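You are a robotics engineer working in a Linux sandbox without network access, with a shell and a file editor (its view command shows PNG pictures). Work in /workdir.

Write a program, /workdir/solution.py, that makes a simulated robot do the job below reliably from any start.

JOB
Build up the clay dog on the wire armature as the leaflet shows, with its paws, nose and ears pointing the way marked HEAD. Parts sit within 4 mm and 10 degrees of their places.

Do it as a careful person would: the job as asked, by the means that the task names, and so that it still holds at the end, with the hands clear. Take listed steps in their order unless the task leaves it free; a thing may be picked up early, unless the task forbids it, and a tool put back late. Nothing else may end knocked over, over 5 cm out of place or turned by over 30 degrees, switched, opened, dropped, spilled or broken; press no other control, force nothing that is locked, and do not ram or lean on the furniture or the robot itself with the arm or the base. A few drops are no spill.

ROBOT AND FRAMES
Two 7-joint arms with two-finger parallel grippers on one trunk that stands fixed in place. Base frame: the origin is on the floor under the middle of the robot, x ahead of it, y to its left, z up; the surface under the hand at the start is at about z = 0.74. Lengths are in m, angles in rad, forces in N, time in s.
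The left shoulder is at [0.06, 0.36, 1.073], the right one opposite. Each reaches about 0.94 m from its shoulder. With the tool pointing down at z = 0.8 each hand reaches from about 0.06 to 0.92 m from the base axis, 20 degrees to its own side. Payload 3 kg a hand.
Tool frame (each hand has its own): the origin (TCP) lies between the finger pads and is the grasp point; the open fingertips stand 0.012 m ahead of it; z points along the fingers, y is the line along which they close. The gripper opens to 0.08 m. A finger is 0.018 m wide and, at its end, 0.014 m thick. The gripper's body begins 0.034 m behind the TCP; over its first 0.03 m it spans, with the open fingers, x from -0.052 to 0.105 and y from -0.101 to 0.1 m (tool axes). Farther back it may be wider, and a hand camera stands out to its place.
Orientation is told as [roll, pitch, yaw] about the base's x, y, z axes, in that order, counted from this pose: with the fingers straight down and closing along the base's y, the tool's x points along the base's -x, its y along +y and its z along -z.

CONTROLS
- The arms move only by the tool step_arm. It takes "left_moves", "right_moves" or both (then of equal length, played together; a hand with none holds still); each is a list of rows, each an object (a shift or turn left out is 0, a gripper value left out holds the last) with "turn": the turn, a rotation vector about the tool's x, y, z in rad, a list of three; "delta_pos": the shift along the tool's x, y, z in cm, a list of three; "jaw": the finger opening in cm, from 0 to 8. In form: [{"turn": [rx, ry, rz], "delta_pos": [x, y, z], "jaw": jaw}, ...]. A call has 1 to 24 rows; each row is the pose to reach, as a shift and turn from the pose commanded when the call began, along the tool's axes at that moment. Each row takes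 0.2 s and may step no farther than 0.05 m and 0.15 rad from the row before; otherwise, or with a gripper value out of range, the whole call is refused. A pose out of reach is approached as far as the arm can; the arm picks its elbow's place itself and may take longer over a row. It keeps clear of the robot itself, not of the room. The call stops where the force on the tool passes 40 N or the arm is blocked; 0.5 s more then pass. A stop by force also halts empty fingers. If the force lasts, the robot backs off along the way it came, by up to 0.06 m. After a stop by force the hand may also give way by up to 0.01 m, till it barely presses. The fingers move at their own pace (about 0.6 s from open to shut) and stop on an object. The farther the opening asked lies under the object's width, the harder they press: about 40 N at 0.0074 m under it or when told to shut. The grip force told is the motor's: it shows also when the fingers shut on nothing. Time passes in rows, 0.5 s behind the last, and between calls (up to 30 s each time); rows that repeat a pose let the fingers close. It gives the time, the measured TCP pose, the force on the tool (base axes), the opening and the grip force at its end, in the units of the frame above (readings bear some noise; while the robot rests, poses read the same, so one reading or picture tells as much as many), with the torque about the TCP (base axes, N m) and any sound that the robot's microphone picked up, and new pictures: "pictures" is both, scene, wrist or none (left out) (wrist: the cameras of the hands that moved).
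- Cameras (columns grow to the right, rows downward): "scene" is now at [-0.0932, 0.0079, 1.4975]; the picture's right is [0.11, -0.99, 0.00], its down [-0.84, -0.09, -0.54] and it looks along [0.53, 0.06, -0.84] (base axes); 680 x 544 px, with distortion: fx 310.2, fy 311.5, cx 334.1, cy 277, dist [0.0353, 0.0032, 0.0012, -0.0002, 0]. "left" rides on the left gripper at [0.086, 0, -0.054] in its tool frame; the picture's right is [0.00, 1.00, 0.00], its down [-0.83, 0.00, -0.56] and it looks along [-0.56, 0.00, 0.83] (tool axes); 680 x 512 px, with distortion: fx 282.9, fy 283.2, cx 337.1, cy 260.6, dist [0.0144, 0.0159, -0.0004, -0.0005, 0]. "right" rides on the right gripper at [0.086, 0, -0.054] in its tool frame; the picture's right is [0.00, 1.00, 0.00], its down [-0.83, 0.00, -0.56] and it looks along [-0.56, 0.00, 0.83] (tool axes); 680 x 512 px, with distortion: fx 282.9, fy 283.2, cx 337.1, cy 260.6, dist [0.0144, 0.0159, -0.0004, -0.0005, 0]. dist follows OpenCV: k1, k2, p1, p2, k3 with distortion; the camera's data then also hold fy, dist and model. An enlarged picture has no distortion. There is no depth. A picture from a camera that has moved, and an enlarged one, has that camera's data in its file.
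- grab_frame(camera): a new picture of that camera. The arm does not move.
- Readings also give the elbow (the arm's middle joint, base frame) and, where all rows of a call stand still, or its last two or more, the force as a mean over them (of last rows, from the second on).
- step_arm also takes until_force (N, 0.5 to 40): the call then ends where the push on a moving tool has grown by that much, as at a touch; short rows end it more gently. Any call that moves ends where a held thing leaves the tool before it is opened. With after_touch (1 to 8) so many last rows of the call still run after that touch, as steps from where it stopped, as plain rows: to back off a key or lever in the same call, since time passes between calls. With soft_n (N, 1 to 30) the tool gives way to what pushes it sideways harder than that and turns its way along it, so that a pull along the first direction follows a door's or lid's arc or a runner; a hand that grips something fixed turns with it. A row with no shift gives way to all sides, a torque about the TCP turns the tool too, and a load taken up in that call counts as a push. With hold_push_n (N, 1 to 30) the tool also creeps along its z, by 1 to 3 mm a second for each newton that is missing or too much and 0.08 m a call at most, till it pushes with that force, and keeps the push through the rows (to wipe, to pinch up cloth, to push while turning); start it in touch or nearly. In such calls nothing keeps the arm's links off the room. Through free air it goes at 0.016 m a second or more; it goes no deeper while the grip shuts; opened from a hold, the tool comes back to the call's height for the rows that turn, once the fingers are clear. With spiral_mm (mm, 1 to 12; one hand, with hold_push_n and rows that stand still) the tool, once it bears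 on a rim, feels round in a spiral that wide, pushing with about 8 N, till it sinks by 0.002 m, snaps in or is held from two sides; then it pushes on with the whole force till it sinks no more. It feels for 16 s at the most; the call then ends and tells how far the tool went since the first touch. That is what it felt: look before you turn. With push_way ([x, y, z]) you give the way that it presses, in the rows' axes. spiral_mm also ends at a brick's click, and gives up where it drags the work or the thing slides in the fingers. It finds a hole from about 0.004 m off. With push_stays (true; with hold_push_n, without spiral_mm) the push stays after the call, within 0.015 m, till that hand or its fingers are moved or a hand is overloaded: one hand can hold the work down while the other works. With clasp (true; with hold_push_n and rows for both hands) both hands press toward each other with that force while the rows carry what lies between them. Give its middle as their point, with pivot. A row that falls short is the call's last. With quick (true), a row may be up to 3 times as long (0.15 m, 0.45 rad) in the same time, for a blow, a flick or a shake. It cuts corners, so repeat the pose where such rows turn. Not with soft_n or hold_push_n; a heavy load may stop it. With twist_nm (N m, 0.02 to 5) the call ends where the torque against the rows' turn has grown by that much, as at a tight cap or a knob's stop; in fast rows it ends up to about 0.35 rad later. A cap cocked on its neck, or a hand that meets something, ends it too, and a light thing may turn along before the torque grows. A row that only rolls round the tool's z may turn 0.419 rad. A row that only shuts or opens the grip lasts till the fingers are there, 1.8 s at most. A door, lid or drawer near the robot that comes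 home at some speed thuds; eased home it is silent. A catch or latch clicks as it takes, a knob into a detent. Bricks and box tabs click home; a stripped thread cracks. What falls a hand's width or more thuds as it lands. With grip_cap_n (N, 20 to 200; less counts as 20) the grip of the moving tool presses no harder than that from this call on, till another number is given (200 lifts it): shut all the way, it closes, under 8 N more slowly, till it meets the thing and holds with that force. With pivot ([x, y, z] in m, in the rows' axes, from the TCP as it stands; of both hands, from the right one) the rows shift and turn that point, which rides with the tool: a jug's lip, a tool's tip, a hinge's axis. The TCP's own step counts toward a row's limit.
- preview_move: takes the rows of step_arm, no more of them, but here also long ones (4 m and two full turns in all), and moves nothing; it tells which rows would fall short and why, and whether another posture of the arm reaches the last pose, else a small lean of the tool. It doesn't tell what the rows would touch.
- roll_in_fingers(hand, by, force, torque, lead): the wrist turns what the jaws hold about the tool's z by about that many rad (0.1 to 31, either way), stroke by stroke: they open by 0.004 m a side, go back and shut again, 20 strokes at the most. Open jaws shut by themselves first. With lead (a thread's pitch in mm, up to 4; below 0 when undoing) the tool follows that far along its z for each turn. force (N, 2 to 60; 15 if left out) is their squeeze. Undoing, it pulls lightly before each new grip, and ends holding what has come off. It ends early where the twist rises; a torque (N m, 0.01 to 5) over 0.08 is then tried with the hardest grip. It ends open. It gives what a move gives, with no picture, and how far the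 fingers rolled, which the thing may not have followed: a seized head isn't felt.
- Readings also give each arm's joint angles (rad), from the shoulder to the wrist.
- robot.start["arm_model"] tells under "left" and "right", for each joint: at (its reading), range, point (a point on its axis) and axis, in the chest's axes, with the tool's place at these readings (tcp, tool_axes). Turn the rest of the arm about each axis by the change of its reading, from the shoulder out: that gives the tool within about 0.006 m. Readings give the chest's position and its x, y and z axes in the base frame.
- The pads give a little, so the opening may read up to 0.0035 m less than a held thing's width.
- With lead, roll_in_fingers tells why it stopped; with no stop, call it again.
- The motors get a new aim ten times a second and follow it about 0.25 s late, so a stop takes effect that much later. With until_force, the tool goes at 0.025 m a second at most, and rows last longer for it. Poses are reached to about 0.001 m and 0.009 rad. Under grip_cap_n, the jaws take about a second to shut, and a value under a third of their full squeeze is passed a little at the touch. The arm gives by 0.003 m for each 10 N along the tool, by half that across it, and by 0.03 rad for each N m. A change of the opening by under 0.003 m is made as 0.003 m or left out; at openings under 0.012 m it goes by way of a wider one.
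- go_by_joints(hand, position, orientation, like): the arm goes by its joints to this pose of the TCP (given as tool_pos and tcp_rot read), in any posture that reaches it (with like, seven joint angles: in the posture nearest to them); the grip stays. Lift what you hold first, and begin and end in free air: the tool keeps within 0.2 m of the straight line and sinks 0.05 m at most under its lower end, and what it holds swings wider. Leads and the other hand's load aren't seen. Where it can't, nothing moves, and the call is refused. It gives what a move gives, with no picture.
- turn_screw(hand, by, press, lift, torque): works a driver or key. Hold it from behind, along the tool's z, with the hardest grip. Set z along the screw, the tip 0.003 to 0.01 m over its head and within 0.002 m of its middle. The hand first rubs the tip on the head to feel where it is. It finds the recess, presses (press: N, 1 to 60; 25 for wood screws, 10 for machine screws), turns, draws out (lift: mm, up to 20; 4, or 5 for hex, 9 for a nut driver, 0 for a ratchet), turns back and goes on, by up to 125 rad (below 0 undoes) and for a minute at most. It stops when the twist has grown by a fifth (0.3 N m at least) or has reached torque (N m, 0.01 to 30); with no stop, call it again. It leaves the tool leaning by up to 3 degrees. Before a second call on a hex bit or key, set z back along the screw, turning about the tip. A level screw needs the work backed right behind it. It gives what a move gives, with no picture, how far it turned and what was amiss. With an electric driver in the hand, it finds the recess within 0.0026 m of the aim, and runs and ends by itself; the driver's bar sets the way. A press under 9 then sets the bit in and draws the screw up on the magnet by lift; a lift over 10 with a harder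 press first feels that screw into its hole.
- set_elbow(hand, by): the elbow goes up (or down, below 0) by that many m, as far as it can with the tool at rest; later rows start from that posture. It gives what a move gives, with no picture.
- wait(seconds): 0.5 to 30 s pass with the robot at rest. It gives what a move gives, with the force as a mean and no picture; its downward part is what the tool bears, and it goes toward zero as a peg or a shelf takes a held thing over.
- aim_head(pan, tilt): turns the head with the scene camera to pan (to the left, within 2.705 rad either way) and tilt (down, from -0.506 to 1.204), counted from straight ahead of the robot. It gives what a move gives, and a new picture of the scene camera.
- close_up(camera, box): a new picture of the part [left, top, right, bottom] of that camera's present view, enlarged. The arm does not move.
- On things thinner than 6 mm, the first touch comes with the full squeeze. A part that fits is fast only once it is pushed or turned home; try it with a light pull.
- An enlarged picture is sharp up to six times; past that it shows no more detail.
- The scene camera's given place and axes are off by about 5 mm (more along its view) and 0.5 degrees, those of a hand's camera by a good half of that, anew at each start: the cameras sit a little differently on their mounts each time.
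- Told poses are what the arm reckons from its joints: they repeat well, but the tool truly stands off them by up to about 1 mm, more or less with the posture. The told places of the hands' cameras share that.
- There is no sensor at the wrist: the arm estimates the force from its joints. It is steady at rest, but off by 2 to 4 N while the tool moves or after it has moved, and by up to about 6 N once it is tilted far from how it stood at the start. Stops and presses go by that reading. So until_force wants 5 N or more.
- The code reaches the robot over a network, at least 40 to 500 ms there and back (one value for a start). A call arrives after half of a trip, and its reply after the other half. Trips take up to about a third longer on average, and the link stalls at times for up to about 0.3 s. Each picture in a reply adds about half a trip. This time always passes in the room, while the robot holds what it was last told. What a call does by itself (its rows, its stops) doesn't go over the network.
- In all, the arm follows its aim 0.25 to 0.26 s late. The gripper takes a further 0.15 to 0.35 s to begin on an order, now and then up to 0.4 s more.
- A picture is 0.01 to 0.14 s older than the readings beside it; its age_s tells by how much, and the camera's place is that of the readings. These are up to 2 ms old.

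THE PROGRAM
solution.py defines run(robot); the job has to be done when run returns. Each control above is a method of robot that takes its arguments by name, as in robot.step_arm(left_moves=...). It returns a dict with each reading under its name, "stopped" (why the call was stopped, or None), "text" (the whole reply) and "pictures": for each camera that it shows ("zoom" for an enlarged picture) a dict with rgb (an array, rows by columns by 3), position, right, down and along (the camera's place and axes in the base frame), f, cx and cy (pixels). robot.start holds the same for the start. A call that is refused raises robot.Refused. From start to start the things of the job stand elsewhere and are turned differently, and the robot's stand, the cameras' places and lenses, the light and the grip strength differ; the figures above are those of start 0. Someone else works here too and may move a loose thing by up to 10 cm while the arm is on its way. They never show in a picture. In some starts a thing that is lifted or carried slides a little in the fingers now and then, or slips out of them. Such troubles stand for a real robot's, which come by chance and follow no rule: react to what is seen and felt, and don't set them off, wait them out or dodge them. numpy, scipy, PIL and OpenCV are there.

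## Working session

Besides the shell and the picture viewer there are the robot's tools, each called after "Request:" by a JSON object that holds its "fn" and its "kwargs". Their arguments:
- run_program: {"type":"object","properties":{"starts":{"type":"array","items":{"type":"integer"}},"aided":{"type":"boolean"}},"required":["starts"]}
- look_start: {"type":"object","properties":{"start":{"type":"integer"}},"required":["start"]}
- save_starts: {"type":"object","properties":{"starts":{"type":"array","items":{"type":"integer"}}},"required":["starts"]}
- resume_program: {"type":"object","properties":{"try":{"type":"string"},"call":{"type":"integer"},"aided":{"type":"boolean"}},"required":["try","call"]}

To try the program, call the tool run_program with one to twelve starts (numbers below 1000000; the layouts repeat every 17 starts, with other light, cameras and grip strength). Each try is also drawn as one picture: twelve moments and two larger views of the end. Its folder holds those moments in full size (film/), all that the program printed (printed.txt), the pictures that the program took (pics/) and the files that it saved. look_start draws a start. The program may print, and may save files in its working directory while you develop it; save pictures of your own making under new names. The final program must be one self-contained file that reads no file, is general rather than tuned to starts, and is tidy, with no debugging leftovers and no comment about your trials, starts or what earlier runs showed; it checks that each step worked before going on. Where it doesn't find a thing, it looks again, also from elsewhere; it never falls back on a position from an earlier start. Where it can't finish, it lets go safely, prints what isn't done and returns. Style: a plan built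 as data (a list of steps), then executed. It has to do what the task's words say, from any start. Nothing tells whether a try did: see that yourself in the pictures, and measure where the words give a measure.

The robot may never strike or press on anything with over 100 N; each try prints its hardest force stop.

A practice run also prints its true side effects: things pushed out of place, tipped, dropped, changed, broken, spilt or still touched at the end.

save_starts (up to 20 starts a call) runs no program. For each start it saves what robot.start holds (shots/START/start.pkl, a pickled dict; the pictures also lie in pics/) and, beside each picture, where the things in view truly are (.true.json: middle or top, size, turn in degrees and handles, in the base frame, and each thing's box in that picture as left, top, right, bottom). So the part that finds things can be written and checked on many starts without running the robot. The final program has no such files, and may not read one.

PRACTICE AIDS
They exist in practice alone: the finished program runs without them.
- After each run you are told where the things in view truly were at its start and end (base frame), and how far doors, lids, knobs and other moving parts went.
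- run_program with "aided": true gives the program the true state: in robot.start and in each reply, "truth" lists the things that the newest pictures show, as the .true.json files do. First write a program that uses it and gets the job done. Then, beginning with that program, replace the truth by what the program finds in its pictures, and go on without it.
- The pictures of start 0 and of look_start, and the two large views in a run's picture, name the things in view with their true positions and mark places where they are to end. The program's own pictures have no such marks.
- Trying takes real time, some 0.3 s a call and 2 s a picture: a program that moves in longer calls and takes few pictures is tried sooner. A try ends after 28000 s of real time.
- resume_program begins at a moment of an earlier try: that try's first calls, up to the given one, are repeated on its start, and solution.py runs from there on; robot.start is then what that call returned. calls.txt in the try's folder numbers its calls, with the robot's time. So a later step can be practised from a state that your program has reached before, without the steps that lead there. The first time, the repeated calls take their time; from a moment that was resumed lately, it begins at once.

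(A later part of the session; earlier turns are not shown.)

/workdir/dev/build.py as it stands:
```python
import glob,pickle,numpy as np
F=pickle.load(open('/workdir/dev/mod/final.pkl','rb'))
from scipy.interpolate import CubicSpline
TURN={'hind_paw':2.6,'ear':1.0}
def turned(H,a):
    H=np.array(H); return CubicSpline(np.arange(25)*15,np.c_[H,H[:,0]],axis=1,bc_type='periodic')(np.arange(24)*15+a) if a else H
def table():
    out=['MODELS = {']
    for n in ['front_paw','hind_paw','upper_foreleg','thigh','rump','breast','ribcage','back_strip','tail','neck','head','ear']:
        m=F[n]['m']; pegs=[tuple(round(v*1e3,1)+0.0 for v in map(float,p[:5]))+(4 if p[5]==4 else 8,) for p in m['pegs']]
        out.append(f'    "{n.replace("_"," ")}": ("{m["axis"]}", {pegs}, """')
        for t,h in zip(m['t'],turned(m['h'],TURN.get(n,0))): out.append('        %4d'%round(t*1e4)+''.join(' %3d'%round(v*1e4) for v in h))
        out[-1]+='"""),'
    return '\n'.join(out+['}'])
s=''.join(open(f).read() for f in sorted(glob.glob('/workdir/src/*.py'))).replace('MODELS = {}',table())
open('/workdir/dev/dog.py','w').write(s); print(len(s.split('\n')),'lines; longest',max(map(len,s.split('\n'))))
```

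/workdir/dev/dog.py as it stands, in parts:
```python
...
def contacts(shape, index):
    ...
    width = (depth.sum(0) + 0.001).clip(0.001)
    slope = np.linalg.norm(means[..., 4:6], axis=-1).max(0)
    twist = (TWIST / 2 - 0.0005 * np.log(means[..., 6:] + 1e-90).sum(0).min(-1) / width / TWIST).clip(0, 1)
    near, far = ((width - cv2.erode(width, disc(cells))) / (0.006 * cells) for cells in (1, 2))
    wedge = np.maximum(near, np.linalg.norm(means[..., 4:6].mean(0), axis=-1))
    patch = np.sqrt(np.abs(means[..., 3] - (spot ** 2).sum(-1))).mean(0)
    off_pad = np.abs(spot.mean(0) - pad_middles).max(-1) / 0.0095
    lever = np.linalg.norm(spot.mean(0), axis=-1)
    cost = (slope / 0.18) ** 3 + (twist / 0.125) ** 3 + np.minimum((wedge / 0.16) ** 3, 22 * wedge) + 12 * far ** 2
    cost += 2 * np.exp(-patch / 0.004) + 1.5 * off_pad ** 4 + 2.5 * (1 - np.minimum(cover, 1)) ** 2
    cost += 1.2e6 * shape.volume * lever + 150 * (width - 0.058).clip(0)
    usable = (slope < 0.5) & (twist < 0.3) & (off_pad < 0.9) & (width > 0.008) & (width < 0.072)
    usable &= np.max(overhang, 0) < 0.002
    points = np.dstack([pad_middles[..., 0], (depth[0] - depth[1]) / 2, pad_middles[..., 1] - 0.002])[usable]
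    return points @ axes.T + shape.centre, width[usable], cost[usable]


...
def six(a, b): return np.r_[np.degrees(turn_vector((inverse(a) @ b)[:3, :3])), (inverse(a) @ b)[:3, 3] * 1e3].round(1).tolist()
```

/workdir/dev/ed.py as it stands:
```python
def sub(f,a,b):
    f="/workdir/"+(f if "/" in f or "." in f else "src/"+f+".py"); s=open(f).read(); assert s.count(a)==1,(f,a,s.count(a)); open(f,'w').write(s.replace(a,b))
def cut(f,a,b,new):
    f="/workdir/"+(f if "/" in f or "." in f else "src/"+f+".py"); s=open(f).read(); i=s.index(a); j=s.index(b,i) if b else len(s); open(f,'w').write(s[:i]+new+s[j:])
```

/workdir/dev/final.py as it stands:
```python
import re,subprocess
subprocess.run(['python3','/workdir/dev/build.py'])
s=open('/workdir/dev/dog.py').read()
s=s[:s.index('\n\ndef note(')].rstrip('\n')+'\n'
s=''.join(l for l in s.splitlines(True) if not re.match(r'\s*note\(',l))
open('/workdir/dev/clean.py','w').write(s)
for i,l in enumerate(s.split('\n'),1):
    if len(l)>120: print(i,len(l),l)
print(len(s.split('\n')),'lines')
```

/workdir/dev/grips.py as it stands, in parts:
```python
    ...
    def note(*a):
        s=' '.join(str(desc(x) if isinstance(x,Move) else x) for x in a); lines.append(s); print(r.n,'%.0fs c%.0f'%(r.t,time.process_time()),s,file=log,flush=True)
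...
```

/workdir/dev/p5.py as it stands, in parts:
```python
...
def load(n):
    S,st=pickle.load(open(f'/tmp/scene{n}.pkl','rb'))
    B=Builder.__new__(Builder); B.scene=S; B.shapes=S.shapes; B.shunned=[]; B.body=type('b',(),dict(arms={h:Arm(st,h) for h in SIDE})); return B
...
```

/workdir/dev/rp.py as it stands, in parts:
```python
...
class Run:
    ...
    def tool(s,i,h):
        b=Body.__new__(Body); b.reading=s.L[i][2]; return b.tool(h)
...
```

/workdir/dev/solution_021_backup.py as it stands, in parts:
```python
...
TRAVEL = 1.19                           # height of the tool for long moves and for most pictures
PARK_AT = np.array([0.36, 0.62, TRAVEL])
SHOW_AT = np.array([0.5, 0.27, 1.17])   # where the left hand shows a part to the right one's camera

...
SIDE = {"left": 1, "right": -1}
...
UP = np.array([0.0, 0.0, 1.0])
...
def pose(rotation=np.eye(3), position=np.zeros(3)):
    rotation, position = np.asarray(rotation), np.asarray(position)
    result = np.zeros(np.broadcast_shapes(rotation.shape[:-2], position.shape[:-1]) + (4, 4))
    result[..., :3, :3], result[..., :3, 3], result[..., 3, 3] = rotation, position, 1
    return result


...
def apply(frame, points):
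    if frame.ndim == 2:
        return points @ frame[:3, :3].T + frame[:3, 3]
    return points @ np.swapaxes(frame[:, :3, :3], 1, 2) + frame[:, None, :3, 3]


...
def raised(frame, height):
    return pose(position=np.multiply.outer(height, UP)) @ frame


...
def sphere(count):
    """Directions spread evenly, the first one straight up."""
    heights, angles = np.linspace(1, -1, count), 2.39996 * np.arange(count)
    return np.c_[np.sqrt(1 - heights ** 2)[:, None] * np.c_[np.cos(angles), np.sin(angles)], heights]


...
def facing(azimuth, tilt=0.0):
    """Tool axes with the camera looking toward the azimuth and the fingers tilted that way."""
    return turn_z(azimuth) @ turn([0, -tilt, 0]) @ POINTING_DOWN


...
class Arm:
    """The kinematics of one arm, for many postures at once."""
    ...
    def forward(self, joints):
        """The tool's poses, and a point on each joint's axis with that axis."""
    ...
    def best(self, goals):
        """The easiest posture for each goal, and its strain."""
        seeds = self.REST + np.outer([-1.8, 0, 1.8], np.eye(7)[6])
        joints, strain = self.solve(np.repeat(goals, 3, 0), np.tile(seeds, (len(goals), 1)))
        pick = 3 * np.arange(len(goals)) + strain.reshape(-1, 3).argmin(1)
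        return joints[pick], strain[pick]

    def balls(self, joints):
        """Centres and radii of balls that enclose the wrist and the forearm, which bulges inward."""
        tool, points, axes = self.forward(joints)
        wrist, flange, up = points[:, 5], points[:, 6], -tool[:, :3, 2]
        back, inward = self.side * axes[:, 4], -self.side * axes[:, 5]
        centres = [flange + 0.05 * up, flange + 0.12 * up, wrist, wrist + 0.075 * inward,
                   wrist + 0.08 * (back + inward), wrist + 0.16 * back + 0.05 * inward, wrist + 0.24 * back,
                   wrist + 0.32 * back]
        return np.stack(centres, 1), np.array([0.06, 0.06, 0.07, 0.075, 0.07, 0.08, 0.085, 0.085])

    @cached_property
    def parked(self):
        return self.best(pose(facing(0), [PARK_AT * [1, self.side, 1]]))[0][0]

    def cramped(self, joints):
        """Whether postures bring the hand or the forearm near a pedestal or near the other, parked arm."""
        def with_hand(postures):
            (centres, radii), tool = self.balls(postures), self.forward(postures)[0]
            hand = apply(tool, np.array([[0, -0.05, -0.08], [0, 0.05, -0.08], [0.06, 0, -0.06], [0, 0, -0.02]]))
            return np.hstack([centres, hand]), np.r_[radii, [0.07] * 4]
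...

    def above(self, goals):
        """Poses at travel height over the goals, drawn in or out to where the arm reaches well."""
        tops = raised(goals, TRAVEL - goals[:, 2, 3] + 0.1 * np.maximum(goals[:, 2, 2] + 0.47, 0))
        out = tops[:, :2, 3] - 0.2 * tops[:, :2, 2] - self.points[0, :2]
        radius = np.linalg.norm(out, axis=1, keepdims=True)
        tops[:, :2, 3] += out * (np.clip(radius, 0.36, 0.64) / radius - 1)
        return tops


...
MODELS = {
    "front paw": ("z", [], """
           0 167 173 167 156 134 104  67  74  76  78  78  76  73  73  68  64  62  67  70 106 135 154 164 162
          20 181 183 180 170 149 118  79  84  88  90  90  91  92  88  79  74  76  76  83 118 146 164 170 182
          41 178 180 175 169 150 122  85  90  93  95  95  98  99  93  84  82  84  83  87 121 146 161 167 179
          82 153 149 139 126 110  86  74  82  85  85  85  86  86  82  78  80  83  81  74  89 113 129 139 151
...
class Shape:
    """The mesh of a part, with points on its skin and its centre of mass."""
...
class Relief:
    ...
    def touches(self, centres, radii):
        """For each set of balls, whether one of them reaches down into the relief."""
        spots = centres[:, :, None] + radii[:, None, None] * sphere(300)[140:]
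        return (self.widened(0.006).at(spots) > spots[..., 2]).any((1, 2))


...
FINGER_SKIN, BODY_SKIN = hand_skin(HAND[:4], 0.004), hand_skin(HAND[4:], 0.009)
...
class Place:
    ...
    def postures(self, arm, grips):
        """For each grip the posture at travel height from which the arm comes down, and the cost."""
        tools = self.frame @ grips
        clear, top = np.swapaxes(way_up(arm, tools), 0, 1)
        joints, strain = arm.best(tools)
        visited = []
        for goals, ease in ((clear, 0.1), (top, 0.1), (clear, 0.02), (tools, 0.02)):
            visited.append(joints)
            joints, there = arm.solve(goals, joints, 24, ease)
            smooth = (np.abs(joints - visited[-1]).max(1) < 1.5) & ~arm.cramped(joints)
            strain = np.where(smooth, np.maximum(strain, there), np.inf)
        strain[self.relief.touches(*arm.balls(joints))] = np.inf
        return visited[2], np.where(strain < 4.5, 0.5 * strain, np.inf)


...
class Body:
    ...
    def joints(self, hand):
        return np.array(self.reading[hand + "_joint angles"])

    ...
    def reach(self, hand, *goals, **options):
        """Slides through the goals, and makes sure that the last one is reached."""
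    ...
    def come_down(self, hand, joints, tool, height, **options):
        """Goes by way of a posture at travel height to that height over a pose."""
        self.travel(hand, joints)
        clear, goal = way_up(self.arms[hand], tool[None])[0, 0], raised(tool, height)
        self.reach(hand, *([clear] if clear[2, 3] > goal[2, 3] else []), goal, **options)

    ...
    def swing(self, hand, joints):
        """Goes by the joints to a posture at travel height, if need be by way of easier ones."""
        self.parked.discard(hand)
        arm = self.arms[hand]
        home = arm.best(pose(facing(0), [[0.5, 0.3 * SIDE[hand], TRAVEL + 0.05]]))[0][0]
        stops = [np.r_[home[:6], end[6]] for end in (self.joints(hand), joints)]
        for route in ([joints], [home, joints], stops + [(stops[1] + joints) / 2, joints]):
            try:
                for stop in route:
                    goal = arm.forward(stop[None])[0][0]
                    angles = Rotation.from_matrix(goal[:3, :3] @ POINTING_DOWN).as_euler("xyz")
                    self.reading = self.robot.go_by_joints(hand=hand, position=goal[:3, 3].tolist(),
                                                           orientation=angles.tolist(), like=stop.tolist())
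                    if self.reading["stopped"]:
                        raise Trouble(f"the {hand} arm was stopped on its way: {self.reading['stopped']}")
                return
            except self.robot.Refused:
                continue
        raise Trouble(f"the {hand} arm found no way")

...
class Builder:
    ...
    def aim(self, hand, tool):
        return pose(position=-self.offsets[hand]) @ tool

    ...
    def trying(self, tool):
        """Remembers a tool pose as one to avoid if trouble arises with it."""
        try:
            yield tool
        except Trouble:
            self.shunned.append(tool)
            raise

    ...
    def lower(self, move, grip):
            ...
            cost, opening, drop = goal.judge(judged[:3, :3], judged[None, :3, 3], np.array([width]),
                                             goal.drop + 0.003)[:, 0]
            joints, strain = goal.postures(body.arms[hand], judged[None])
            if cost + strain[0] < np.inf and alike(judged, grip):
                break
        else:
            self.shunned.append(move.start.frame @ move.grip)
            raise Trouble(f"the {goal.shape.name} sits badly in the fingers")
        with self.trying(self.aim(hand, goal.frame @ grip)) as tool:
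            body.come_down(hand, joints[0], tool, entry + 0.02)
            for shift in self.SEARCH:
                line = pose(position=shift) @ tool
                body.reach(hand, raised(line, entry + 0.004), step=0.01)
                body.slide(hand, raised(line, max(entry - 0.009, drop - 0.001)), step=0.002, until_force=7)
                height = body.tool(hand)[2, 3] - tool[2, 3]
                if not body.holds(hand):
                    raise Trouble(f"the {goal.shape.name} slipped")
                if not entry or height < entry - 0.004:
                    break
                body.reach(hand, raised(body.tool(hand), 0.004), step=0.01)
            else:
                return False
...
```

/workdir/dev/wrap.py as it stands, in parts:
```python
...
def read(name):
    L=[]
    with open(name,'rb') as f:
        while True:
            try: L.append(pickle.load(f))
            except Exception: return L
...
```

```bash
cd /workdir/dev; for f in k4 k5 k6 k7 k8 k9; do echo "== $f"; cat $f.py; done; cat j4_0.txt j4_1.txt | head -50; ls ../runs | tail -30
```

```text
== k4
from rp import *
import os
for d in sorted(glob.glob('/workdir/runs/0[12][025678]_*')):
    if not os.path.exists(d+'/rec.pkl'): continue
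    L=wrap.read(d+'/rec.pkl'); arms={h:Arm(L[0][2],h) for h in SIDE}; last=-9
    for i,(n,kw,r) in enumerate(L):
        if isinstance(r,str) or i==0: continue
        for l in r['text'].split('\n'):
            if 'out of reach' in l:
                h='left' if l.startswith('left') else 'right'; q=np.array(r[h+'_joint angles']); c,rad=arms[h].balls(q[None])
                if i>last+1: print(d[-12:],i,l[58:220],'\n    tcp',np.round(r[h+'_tool_pos'],2).tolist(),'q',q.round(2).tolist(),'wrist',c[0,2].round(2).tolist(),'elbow',np.round(r[h+'_elbow'],2).tolist(),'other',np.round(r[OTHER[h]+'_tool_pos'],2).tolist())
                last=i
L=wrap.read('/workdir/runs/022_start173/rec.pkl'); arm=Arm(L[0][2],'left')
for i in (562,587,612):
    r=L[i][2]; q=np.array(r['left_joint angles']); c,rad=arm.balls(q[None]); print(i,q.round(2).tolist(),c[0].round(3).tolist(),r['left_elbow'])
print(L[0][2]['arm_model']['left']['point'])
== k5
from rp import *
import os
def extent(arm,Q):
    c,rad=arm.balls(Q); T=arm.forward(Q)[0]; s=arm.side
    return (s*apply(T,BODY_SKIN[::3,:3])[...,1]).max(1),(s*c[...,1]+rad).max(1)
L=wrap.read('/workdir/runs/022_start23/rec.pkl'); arm=Arm(L[0][2],'left')
a,b=np.array(L[807][2]['left_joint angles']),np.array(L[810][1]['like']); print('23 at stop',extent(arm,np.array([L[810][2]['left_joint angles']])),'path',extent(arm,np.linspace(a,b,11))[0].round(3))
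L=wrap.read('/workdir/runs/022_start40/rec.pkl'); arm=Arm(L[0][2],'left'); print('40',extent(arm,np.array([L[1101][2]['left_joint angles']])))
print('parked',extent(arm,arm.parked[None]),arm.parked.round(2))
for d in sorted(glob.glob('/workdir/runs/0[12][025678]_*'),key=lambda d:int(d.split('start')[1])%17):
    if not os.path.exists(d+'/rec.pkl'): continue
    L=wrap.read(d+'/rec.pkl'); arm=Arm(L[0][2],'left'); Q=[np.array(r['left_joint angles']) for n,k,r in L if not isinstance(r,str) and 'left_joint angles' in r]
    P=np.vstack([np.linspace(a,b,8) for a,b in zip(Q,Q[1:]) if np.abs(a-b).max()>.01]); h,w=extent(arm,P)
    print('L%d'%(int(d.split('start')[1])%17),d[-12:],'hand %.3f balls %.3f'%(h.max(),w.max()),end=' | ')
L=wrap.read('/workdir/runs/022_start173/rec.pkl'); arm=Arm(L[0][2],'left'); B=Run('/workdir/runs/018_start173').at(180); rel=B.scene.relief()
print('\ntouches',rel.touches(*arm.balls(np.array([L[i][2]['left_joint angles'] for i in (562,587,612)]))))
== k6
from rp import *
import grips
from j1 import features
sh={n:Shape(n) for n in MODELS}
E=[]
for d in sorted(glob.glob('/workdir/runs/022_*')):
    for r in wrap.read(d+'/grips.pkl'):
        r['run']=d.split('start')[1]; t=r['trouble'] or ''; r['up']=np.degrees(np.arccos(r['part'][2,2].clip(-1,1)))
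        r['out']='miss' if 'missed' in t else 'fell' if 'slipped' in t or 'left the tool' in t else None
        if r['got']:
            dd=inverse(r['grip'])@r['got'][0][0]; r['d']=np.r_[np.degrees(turn_vector(dd[:3,:3])),dd[:3,3]*1e3]
            dd=inverse(r['got'][0][0])@r['got'][-1][0]; r['d2']=np.r_[np.degrees(turn_vector(dd[:3,:3])),dd[:3,3]*1e3]
            r['out']=r['out'] or ('moved' if np.linalg.norm(r['d'][3:])>4 or np.linalg.norm(r['d'][:3])>9 else 'ok')
        if r['out'] and r['f']: E.append(r)
if __name__=='__main__':
  print(len(E),{o:sum(r['out']==o for r in E) for o in ('ok','moved','miss','fell')},'creep>1deg',sum('d2' in r and np.linalg.norm(r['d2'][:3])>1.5 for r in E))
  for r in sorted(E,key=lambda r:(r['name'],r['up'])):
    if r['out']!='ok':
        f=r['f']; R=r['part'][:3,:3]@r['grip'][:3,:3]; print(r['run'],r['n'],r['name'][:7],r['out'],'up%.0f t%.0f r%.0f w%.0f'%(r['up'],np.degrees(np.arctan2(R[2,0],-R[2,2])),np.degrees(np.arcsin(R[2,1])),f['width']*1e3),'sl%.2f tw%.2f ne%.2f fa%.2f me%.2f op%.1f co%.1f ap%.0f rim%.1f c%.0f'%(f['slope'],f['twist'],f['near'],f['far'],f['mean'],f['off_pad'],f['cover'],f['apart']*1e3,f['rim']*1e3,f['c']),r['d'].round().astype(int).tolist() if 'd' in r else '')
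== k7
from rp import *
np.set_printoptions(precision=3)
L=wrap.read('/workdir/runs/022_start173/rec.pkl'); arm=Arm(L[0][2],'left'); R=Run('/workdir/runs/018_start173'); B=R.at(180); rel=B.scene.relief()
def tool(i): b=Body.__new__(Body); b.reading=L[i][2]; return b.tool('left')
for a,b in ((558,562),(607,612)):
    for i in range(a,b+1):
        if L[i][0] in('go_by_joints','step_arm'): print(i,L[i][0],np.round(L[i][2]['left_tool_pos'],3).tolist(),L[i][2]['left_joint angles'])
    T=tool(b)[None]; clear,top=np.swapaxes(way_up(arm,T),0,1); q,_=arm.best(T)
    for g,e in ((clear,.1),(top,.1),(clear,.02),(T,.02)): q,s=arm.solve(g,q,24,e); print('   ',q[0],s)
    c,r=arm.balls(q); print(' touches',rel.touches(c,r),c[0,3],Place(None,np.eye(4),rel).postures(arm,T)[1])
== k8
from k6 import *
import j2
from scipy.optimize import minimize
rows=[]
for r in E: rows.append((r['name'],r['f'],r['out']!='ok','E',r['out']))
for r in j2.D:
    f=grips.features_of(sh[r['name']],r['grip'])
    if not f or f['off']>.0025: continue
    bad=r['swing'] or r['fell'] or r['miss']
    if 'd' in r:
        rot=r['d'][:3].copy()
        if np.linalg.norm(rot)>150: continue
        if r['name']=='ear': rot[2]=0
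        bad=bad or np.linalg.norm(r['d'][3:5])>3.5 or np.linalg.norm(rot)>9
    elif not bad: continue
    rows.append((r['name'],f,bool(bad),'D',''))
pickle.dump(rows,open('rows.pkl','wb'))
y=np.array([r[2] for r in rows]); F={k:np.array([r[1][k] for r in rows]) for k in rows[0][1]}; print(len(y),y.sum())
from scipy.stats import rankdata
def auc(s,m=slice(None)): 
    s,t=s[m],y[m]; return (rankdata(s)[t].mean()-(t.sum()+1)/2)/(~t).sum()
e=np.array([r[3]=='E' for r in rows])
for k in F: print(k,'auc all %.2f exp %.2f'%(auc(F[k]),auc(F[k],e)))
for k,b in (('twist',[0,.08,.11,.14,.17,.2,.24,1]),('slope',[0,.1,.15,.2,.25,.3,1]),('rim',[0,.0015,.002,.0025,.003,.004,1]),('c',[0,2,3,4,5,6,8,10,14,50])):
    print(k,' '.join('%g:%d/%d'%(lo,y[(F[k]>=lo)&(F[k]<hi)].sum(),((F[k]>=lo)&(F[k]<hi)).sum()) for lo,hi in zip(b,b[1:])))
wedge=np.maximum(F['near'],F['mean']); vol=np.array([sh[r[0]].volume for r in rows])
T=np.array([np.ones(len(y)),(F['slope']/.18)**3,(F['twist']/.125)**3,np.minimum((wedge/.16)**3,22*wedge),12*F['far']**2,2*np.exp(-F['patch']/.004),1.5*F['off_pad']**4,2.5*(1-np.minimum(F['cover'],1))**2,1.2e6*vol*F['lever']]).T
def nll(w): p=np.clip(1-np.exp(-T@w),1e-6,1-1e-6); return -(y*np.log(p)+(~y)*np.log(1-p)).sum()
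w=minimize(nll,np.full(9,.01),bounds=[(1e-5,1)]*9).x; print(dict(zip('const slope twist wedge far patch off cover lever'.split(),w.round(3).tolist())),nll(w))
== k9
from k6 import *
for name in ('upper foreleg','thigh'):
  print(name)
  for r in sorted([r for r in E if r['name']==name and 60<r['up']<120 and r['goal'][2,2]>.9],key=lambda r:r['f']['c']):
    f=r['f']; R=r['part'][:3,:3]@r['grip'][:3,:3]; print('  ',r['out'].ljust(5),'side',r['part'][2,:3].round(1).tolist(),'t%.0f r%.0f w%.0f'%(np.degrees(np.arctan2(R[2,0],-R[2,2])),np.degrees(np.arcsin(R[2,1])),f['width']*1e3),'sl%.2f tw%.2f fa%.2f rim%.1f c%.1f'%(f['slope'],f['twist'],f['far'],f['rim']*1e3,f['c']),'%.0f deg'%np.linalg.norm(r['d'][:3]) if 'd' in r else '')
648
119 1116 breast se up0 t15 r0 c3 m15 s0.23 -> se 2.6 l w51  up  0 t+30 r +0 drop0 | up  0 t+30 r +0 drop0 m15 s0.12 4s
119 1601 neck st up95 t50 r2 c6 m7 s0.27 -> st 7.3 l w34  up 95 t+51 r -4 drop0 | up  0 t-45 r-15 drop1 m9 s0.14 9s
124 846 thigh st up180 t-15 r0 c6 m4 s0.39 -> st 10.9 r w40  up180 t-15 r -0 drop0 | up180 t-15 r +0 drop0 m6 s0.27 19s
124 1046 thigh st up179 t60 r1 c9 m4 s0.38 -> st 7.4 l w16  up178 t+61 r +1 drop0 | up 92 t-28 r-13 drop0 m10 s0.16 3s
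136 1610 ear st up1 t30 r1 c8 m6 s0.28 -> st 10.3 l w15  up  1 t+16 r -0 drop0 | up  0 t+15 r +0 drop0 m8 s0.25 25s
167 1101 neck se up0 t0 r0 c3 m12 s0.22 -> se 4.1 l w32  up  0 t +0 r -0 drop0 | up  0 t +0 r +0 drop0 m11 s0.17 2s
171 593 upper for st up86 t-26 r1 c14 m9 s0.22 -> st 9.0 l w30  up 86 t +4 r +2 drop0 | up 86 t +4 r +7 drop0 m6 s0.20 23s
175 922 thigh st up180 t-15 r0 c7 m9 s0.31 -> st 8.9 r w40  up180 t-15 r +0 drop0 | up180 t-15 r +0 drop0 m9 s0.25 16s
181 1472 ear se up1 t16 r-15 c9 m7 s0.30 -> se 10.8 l w13  up  1 t-15 r +1 drop0 | up  0 t-15 r +0 drop0 m6 s0.21 10s
185 700 upper for st up85 t5 r-7 c8 m7 s0.23 -> st 9.2 l w31  up 85 t +5 r -7 drop0 | up 84 t +6 r -4 drop0 m7 s0.22 17s
185 1637 ear se up2 t32 r1 c11 m5 s0.41 -> st 10.8 l w13  up  2 t+14 r +1 drop0 | up  0 t+15 r +0 drop0 m7 s0.24 11s
122 1283 back stri se up8 t-6 r5 c4 m5 s0.21 -> se 4.7 r w27  up  8 t+24 r +5 drop0 | up  0 t+30 r +0 drop1 m11 s0.09 2s
127 914 breast se up0 t15 r0 c3 m15 s0.21 -> se 3.8 l w51  up  0 t+15 r -0 drop0 | up  0 t+15 r +0 drop0 m15 s0.15 3s
131 608 upper for se up0 t30 r0 c3 m10 s0.22 -> se 3.6 l w31  up  0 t+15 r -0 drop0 | up  0 t+15 r +0 drop5 m10 s0.06 3s
137 546 upper for st up86 t-26 r1 c14 m7 s0.22 -> st 9.0 l w30  up 86 t +4 r +2 drop0 | up 86 t +4 r +7 drop0 m6 s0.20 15s
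141 811 thigh st up180 t-15 r0 c7 m7 s0.32 -> st 8.9 r w40  up180 t-15 r -0 drop0 | up180 t-15 r +0 drop0 m9 s0.25 16s
147 765 thigh st up79 t3 r-1 c3 m7 s0.23 -> st 3.6 r w52  up 79 t +3 r +1 drop0 | up 80 t -1 r -0 drop0 m7 s0.19 20s
147 1666 ear se up1 t0 r0 c8 m6 s0.38 -> se 11.4 l w16  up  0 t -0 r +0 drop0 | up  0 t +0 r +0 drop0 m6 s0.24 10s
155 607 upper for se up85 t51 r-14 c14 m6 s0.33 -> st 13.3 r w30  up 85 t+40 r +6 drop0 | up  0 t-45 r +0 drop0 m11 s0.20 15s
159 1428 ear se up1 t-14 r1 c7 m8 s0.22 -> se 2.2 l w16  up  1 t +0 r +1 drop0 | up  0 t +0 r +0 drop0 m9 s0.11 1s
162 684 upper for se up83 t38 r-7 c8 m6 s0.28 -> se 10.1 l w31  up 83 t+38 r -7 drop0 | up  0 t-45 r +0 drop0 m8 s0.06 3s
162 1148 ribcage se up1 t14 r15 c8 m11 s0.23 -> se 4.6 r w49  up  1 t -1 r+14 drop0 | up  0 t +0 r+15 drop0 m15 s0.05 6s
168 681 upper for st up85 t-27 r-8 c13 m7 s0.23 -> st 8.9 l w32  up 85 t+33 r -8 drop0 | up 84 t+34 r -5 drop0 m7 s0.22 13s
172 669 upper for st up86 t38 r14 c10 m6 s0.32 -> st 12.0 l w29  up 86 t+34 r -6 drop0 | up 88 t+32 r -7 drop2 m7 s0.15 20s
172 789 upper for se up83 t38 r0 c8 m7 s0.27 -> se 11.4 l w23  up 83 t+23 r -0 drop0 | up  0 t-60 r +0 drop0 m11 s0.26 2s
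178 1313 head se up95 t-30 r-17 c13 m6 s0.26 -> st 6.7 l w62  up 95 t+12 r -3 drop0 | up 95 t+12 r -6 drop2 m7 s0.15 45s
648
119 1418 neck se up95 t50 r0 c6 m7 s0.22 -> se 6.1 l w35  up 95 t+48 r -8 drop0 | up  0 t-45 r+15 drop0 m10 s0.07 1s
124 268 front paw st up0 t-15 r-15 c7 m7 s0.22 -> st 2.1 l w16  up  0 t-15 r +0 drop0 | up  0 t-15 r +0 drop0 m15 s0.07 18s
124 1018 thigh st up179 t-30 r-1 c11 m5 s0.34 -> st 6.9 l w16  up180 t+60 r +0 drop0 | up 90 t-30 r-14 drop0 m11 s0.14 6s
136 1516 ear se up100 t55 r-4 c13 m5 s0.24 -> se 12.1 r w15  up100 t-10 r -4 drop0 | up  0 t+90 r +0 drop2 m6 s0.17 4s
144 1212 head st up95 t14 r-6 c4 m10 s0.26 -> st 5.4 r w62  up 95 t +4 r +4 drop0 | up 95 t +3 r +6 drop0 m4 s0.13 36s
169 747 thigh st up79 t9 r-6 c18 m5 s0.47 -> st 1.5 l w11  up  0 t+15 r -0 drop0 | up  0 t+15 r +0 drop0 m15 s0.07 25s
173 1410 ear se up99 t54 r8 c21 m5 s0.37 -> st 3.5 l w15  up 99 t +6 r -1 drop0 | up 97 t +8 r -7 drop3 m9 s0.10 12s
181 415 hind paw se up0 t45 r0 c11 m5 s0.32 -> se 12.6 r w17  up  0 t+30 r-15 drop0 | up  0 t+30 r-15 drop5 m9 s0.23 9s
185 337 front paw st up90 t-3 r-3 c11 m9 s0.46 -> st 13.3 l w11  up 90 t-16 r+11 drop0 | up 90 t-15 r+11 drop0 m5 s0.26 12s
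185 761 upper for se up85 t-25 r10 c10 m6 s0.32 -> se 11.0 r w30  up 85 t-25 r -5 drop0 | up  0 t+60 r +0 drop0 m10 s0.12 4s
122 980 thigh se up0 t15 r0 c5 m6 s0.47 -> se 6.2 r w24  up  0 t +0 r +0 drop0 | up  0 t +0 r +0 drop15 m12 s0.05 2s
122 1559 ear se up99 t54 r3 c13 m4 s0.40 -> se 10.7 r w15  up 99 t -9 r -4 drop0 | up  0 t+90 r +0 drop2 m6 s0.17 2s
131 417 hind paw se up66 t-6 r10 c7 m7 s0.32 -> se 8.6 r w25  up 66 t-21 r +0 drop0 | up  0 t+45 r +0 drop7 m12 s0.14 0s
131 667 upper for se up0 t30 r0 c3 m10 s0.21 -> se 3.7 l w31  up  0 t+15 r -0 drop0 | up  0 t+15 r +0 drop5 m10 s0.06 3s
137 1074 back stri st up1 t30 r-1 c14 m4 s0.36 -> se 3.1 l w27  up  2 t-15 r -2 drop0 | up  0 t-15 r +0 drop0 m7 s0.12 1s
147 705 thigh st up87 t-25 r-9 c21 m4 s0.22 -> st 23.7 r w51  up 87 t-10 r -9 drop0 | up 85 t -5 r -7 drop0 m4 s0.22 10s
147 1020 breast se up0 t-15 r0 c5 m14 s0.30 -> se 5.0 l w62  up  0 t +0 r +0 drop0 | up  0 t +0 r +0 drop0 m15 s0.19 5s
155 547 upper for st up86 t38 r14 c10 m6 s0.32 -> st 12.0 l w29  up 86 t+34 r -7 drop0 | up 88 t+32 r -7 drop2 m7 s0.15 23s
155 1082 back stri se up9 t-15 r6 c15 m6 s0.40 -> se 22.0 l w26  up  9 t-15 r +6 drop0 | up  0 t-15 r+15 drop0 m5 s0.34 5s
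162 623 upper for st up83 t8 r-7 c6 m7 s0.22 -> st 10.7 r w31  up 83 t+53 r -7 drop0 | up  0 t-30 r +0 drop0 m7 s0.06 14s
162 829 thigh st up86 t38 r8 c8 m5 s0.26 -> st 13.7 r w51  up 86 t+24 r +8 drop0 | up 80 t-15 r +5 drop5 m5 s0.20 13s
168 621 upper for st up85 t5 r-7 c8 m7 s0.22 -> st 9.2 l w31  up 85 t +5 r -7 drop0 | up 84 t +6 r -4 drop0 m7 s0.22 20s
018_start172
018_start173
018_start174
018_start175
018_start178
018_start181
018_start182
018_start185
019_start170
020_start170
021_start187
021_start190
021_start192
021_start193
021_start194
021_start196
021_start197
021_start200
021_start201
021_start203
022_start140
022_start141
022_start171
022_start173
022_start174
022_start175
022_start181
022_start182
022_start23
022_start40
```

```bash
cd /workdir/dev; export OMP_NUM_THREADS=1 OPENBLAS_NUM_THREADS=1; cat > k11.py <<'E'
from rp import *
from scipy.optimize import minimize
rows=pickle.load(open('rows.pkl','rb')); sh={n:Shape(n) for n in MODELS}
y=np.array([r[2] for r in rows]); F={k:np.array([r[1][k] for r in rows]) for k in rows[0][1]}; print(len(y),y.sum())
wedge=np.maximum(F['near'],F['mean']); vol=np.array([sh[r[0]].volume for r in rows]); name=np.array([r[0] for r in rows])
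base=dict(const=np.ones(len(y)),slope=(F['slope']/.18)**3,twist=(F['twist']/.125)**3,wedge=np.minimum((wedge/.16)**3,22*wedge),far=12*F['far']**2,patch=2*np.exp(-F['patch']/.004),off=1.5*F['off_pad']**4,cover=2.5*(1-np.minimum(F['cover'],1))**2,lever=1.2e6*vol*F['lever'])
def fit(d):
    T=np.array(list(d.values())).T
    def nll(w): p=np.clip(1-np.exp(-T@w),1e-6,1-1e-6); return -(y*np.log(p)+(~y)*np.log(1-p)).sum()
    w=minimize(nll,np.full(T.shape[1],.01),bounds=[(1e-5,1)]*T.shape[1]).x; print({k:v for k,v in zip(d,w.round(4).tolist()) if v>1e-4},round(nll(w),1))
fit(base)
rim=np.exp(-F['rim']/.0015)
fit({**base,'rim':rim}); fit({**base,'rimtw':rim*base['twist']}); fit({**base,'rimsl':rim*base['slope']})
T=sum(v for k,v in base.items() if k!='const'); fit(dict(const=base['const'],T=T)); fit(dict(const=base['const'],T2=T**2/10)); fit(dict(const=base['const'],T2=(T+base['slope'])**2/10))
for lo,hi in zip([0,2,3,4,5,6,8,10,14],[2,3,4,5,6,8,10,14,99]):
    m=(T>=lo)&(T<hi); print(lo,'%d/%d'%(y[m].sum(),m.sum()),end='  ')
print()
for n in sh: m=name==n; print(n,'%d/%d'%(y[m].sum(),m.sum()),np.percentile(T[m],[10,50,90]).round(1),np.percentile(F['rim'][m]*1e3,[10,50,90]).round(1))
E
python3 k11.py
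```

```text
855 67
{'const': 0.0098, 'slope': 0.0644, 'twist': 0.02, 'far': 0.0241, 'lever': 0.03} 181.8
{'const': 0.0098, 'slope': 0.0644, 'twist': 0.02, 'far': 0.0241, 'lever': 0.03} 181.8
{'const': 0.0102, 'slope': 0.0527, 'far': 0.0149, 'lever': 0.0327, 'rimtw': 0.1483} 178.2
{'const': 0.0095, 'twist': 0.0187, 'lever': 0.0451, 'rimsl': 0.2591} 175.6
{'T': 0.0257} 188.5
{'const': 0.0196, 'T2': 0.0294} 177.5
{'const': 0.0216, 'T2': 0.0169} 177.3
0 12/435  2 1/129  3 3/67  4 2/58  5 7/33  6 8/50  8 6/24  10 12/36  14 16/23  
front paw 3/84 [0.6 1.5 2.5] [3.3 5.8 7.6]
hind paw 6/131 [0.6 2.5 6. ] [2.1 4.2 6. ]
upper foreleg 27/187 [ 1.7  3.8 11.6] [1.7 2.6 4.8]
thigh 13/125 [1.  4.3 8.3] [1.9 2.9 4.5]
rump 1/33 [0.8 0.9 1.3] [5.3 5.8 6.3]
breast 3/31 [1.4 2.3 4. ] [2.5 3.6 4.2]
ribcage 4/39 [0.9 0.9 4.1] [3.1 5.6 6. ]
back strip 5/38 [0.9 2.  5.6] [1.8 3.6 3.7]
tail 0/27 [0.9 0.9 1.1] [5.  6.6 6.6]
neck 3/38 [0.7 1.3 5.9] [2.3 4.8 6.1]
head 1/39 [0.8 1.7 2.8] [2.5 5.6 6.8]
ear 1/83 [0.8 1.6 6.6] [2.1 3.4 4.6]
```

```bash
cd /workdir/dev; export OMP_NUM_THREADS=1 OPENBLAS_NUM_THREADS=1; cat > /tmp/e1.py <<'E'
import sys; sys.path.insert(0,'/workdir/dev')
from ed import *
sub('k_plan','(slope / 0.18) ** 3','(slope / 0.17) ** 3')
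sub('k_plan','(clear, 0.02), (tools, 0.02))','(clear, 0.005), (tools, 0.005))')
sub('f_scene','sphere(300)[140:]','sphere(900)[420:]')
sub('p_build','''        with self.trying(self.aim(hand, goal.frame @ grip)) as tool:
            body.come_down(hand, joints[0], tool, entry + 0.02)
''','''        hover = max(entry, drop) + 0.004
        with self.trying(self.aim(hand, goal.frame @ grip)) as tool:
            body.come_down(hand, joints[0], tool, hover + 0.016)
''')
sub('p_build','''body.reach(hand, raised(line, entry + 0.004), step=0.01)
                note(" hover", six(raised(line, entry + 0.004), body.tool(hand)))''','''body.reach(hand, raised(line, hover), step=0.01)
                note(" hover", six(raised(line, hover), body.tool(hand)))''')
sub('a_head','''PARK_AT = np.array([0.36, 0.62, TRAVEL])
''','''SIDE_ROOM = 0.72                        # how far to either side the arms may go, as a wall may be near
PARK_AT = np.array([0.36, 0.59, TRAVEL])
''')
cut('a_head','''    @cached_property
    def parked''','''    def above''','''    def bulk(self, joints):
        """Those balls, and more that enclose the hand."""
        (centres, radii), tool = self.balls(joints), self.forward(joints)[0]
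        hand = apply(tool, np.array([[0, -0.05, -0.08], [0, 0.05, -0.08], [0.06, 0, -0.06], [0, 0, -0.02]]))
        return np.hstack([centres, hand]), np.r_[radii, [0.07] * 4]

    @cached_property
    def parked(self):
        return self.best(pose(facing(0), [PARK_AT * [1, self.side, 1]]))[0][0]

    def overreach(self, joints):
        """By how much postures take up more room to the side than is allowed."""
        centres, radii = self.bulk(joints)
        return (np.abs(centres[..., 1]) + radii - SIDE_ROOM).max(1).clip(0)

    def cramped(self, joints):
        """Whether postures bring the arm too far out, near a pedestal or near the other, parked arm."""
        (centres, radii), (parked, sizes) = self.bulk(joints), self.bulk(self.parked[None])
        pedestal = self.points[0] + np.outer([-0.24, -0.12, 0, 0.12], UP)
        others = np.vstack([pedestal[:3], np.vstack([pedestal, parked[0]]) * [1, -1, 1]])
        sizes = np.r_[[0.085] * 3, [0.12] * 4, sizes + 0.02]
        near = np.linalg.norm(centres[:, :, None] - others, axis=3) < radii[:, None] + sizes
        return near.any((1, 2)) | (self.overreach(joints) > 0)

''')
sub('m_robot','''        for route in ([joints], [home, joints], stops + [(stops[1] + joints) / 2, joints]):
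''','''        routes = [joints], [home, joints], stops + [(stops[1] + joints) / 2, joints]

        def overreach(route):
            return arm.overreach(np.linspace([self.joints(hand)] + route[:-1], route, 12).reshape(-1, 7)).max() // 0.01
        for route in sorted(routes, key=overreach):
''')
E
python3 /tmp/e1.py && python3 final.py && python3 lint.py; cat > k12.py <<'E'
"""how would recorded swings and poses fare under the side limit"""
from rp import *
import os
def true_extent(arm,Q):
    c,rad=arm.balls(Q); T=arm.forward(Q)[0]
    return np.maximum(np.abs(apply(T,BODY_SKIN[::3,:3])[...,1]).max(1),(np.abs(c[...,1])+rad).max(1))
for d in sorted(glob.glob('/workdir/runs/018_*'))[:8]:
    L=wrap.read(d+'/rec.pkl'); arms={h:Arm(L[0][2],h) for h in SIDE}; prev=L[0][2]; n=bad=endbad=fixed=0; el=0; worst=0; low=0
    for name,kw,r in L[1:]:
        if isinstance(r,str) or 'left_joint angles' not in r: continue
        el=max(el,abs(r['left_elbow'][1]),abs(r['right_elbow'][1]))
        if name=='step_arm':
            h='left' if 'left_moves' in kw else 'right'; low+=arms[h].overreach(np.array([r[h+'_joint angles']]))[0]>0
        if name=='go_by_joints':
            h=kw['hand']; arm=arms[h]; a,b=np.array(prev[h+'_joint angles']),np.array(kw['like']); n+=1
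            if abs(abs(prev[h+'_tool_pos'][1])-.62)<.003: a=arm.parked
            if abs(abs(kw['position'][1])-.62)<.003: b=arm.parked
            if arm.overreach(np.array([a,b])).max()>0: endbad+=1
            else:
                home = arm.best(pose(facing(0), [[0.5, 0.3 * SIDE[h], TRAVEL + 0.05]]))[0][0]; stops=[np.r_[home[:6],e[6]] for e in (a,b)]
                routes=[b],[home,b],stops+[(stops[1]+b)/2,b]; P=[np.linspace([a]+x[:-1],x,12).reshape(-1,7) for x in routes]
                o=[arm.overreach(p).max()//.01 for p in P]; bad+=o[0]>0; fixed+=o[0]>0 and min(o)==0; worst=max(worst,true_extent(arm,P[int(np.argmin(o))]).max())
        prev=r
    print(d[-12:],'swings',n,'end bad',endbad,'way bad',bad,'fixed',fixed,'worst %.3f elbow %.3f'%(worst,el),'steps over',low)
print(true_extent(arm,arm.parked[None]),arm.overreach(arm.parked[None]))
E
python3 k12.py
```

```text
1921 lines; longest 127
1909 lines
unused def run
postures {'arm'}
[]
018_start170 swings 884 end bad 2 way bad 2 fixed 2 worst 0.716 elbow 0.480 steps over 0
018_start171 swings 565 end bad 0 way bad 2 fixed 2 worst 0.719 elbow 0.478 steps over 0
018_start172 swings 601 end bad 0 way bad 0 fixed 0 worst 0.706 elbow 0.479 steps over 0
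018_start173 swings 485 end bad 3 way bad 0 fixed 0 worst 0.709 elbow 0.513 steps over 0
018_start174 swings 495 end bad 0 way bad 2 fixed 2 worst 0.720 elbow 0.479 steps over 0
018_start175 swings 546 end bad 0 way bad 0 fixed 0 worst 0.700 elbow 0.497 steps over 0
018_start178 swings 473 end bad 4 way bad 1 fixed 1 worst 0.704 elbow 0.479 steps over 0
018_start181 swings 481 end bad 4 way bad 0 fixed 0 worst 0.705 elbow 0.486 steps over 0
[0.7] [0.]
```

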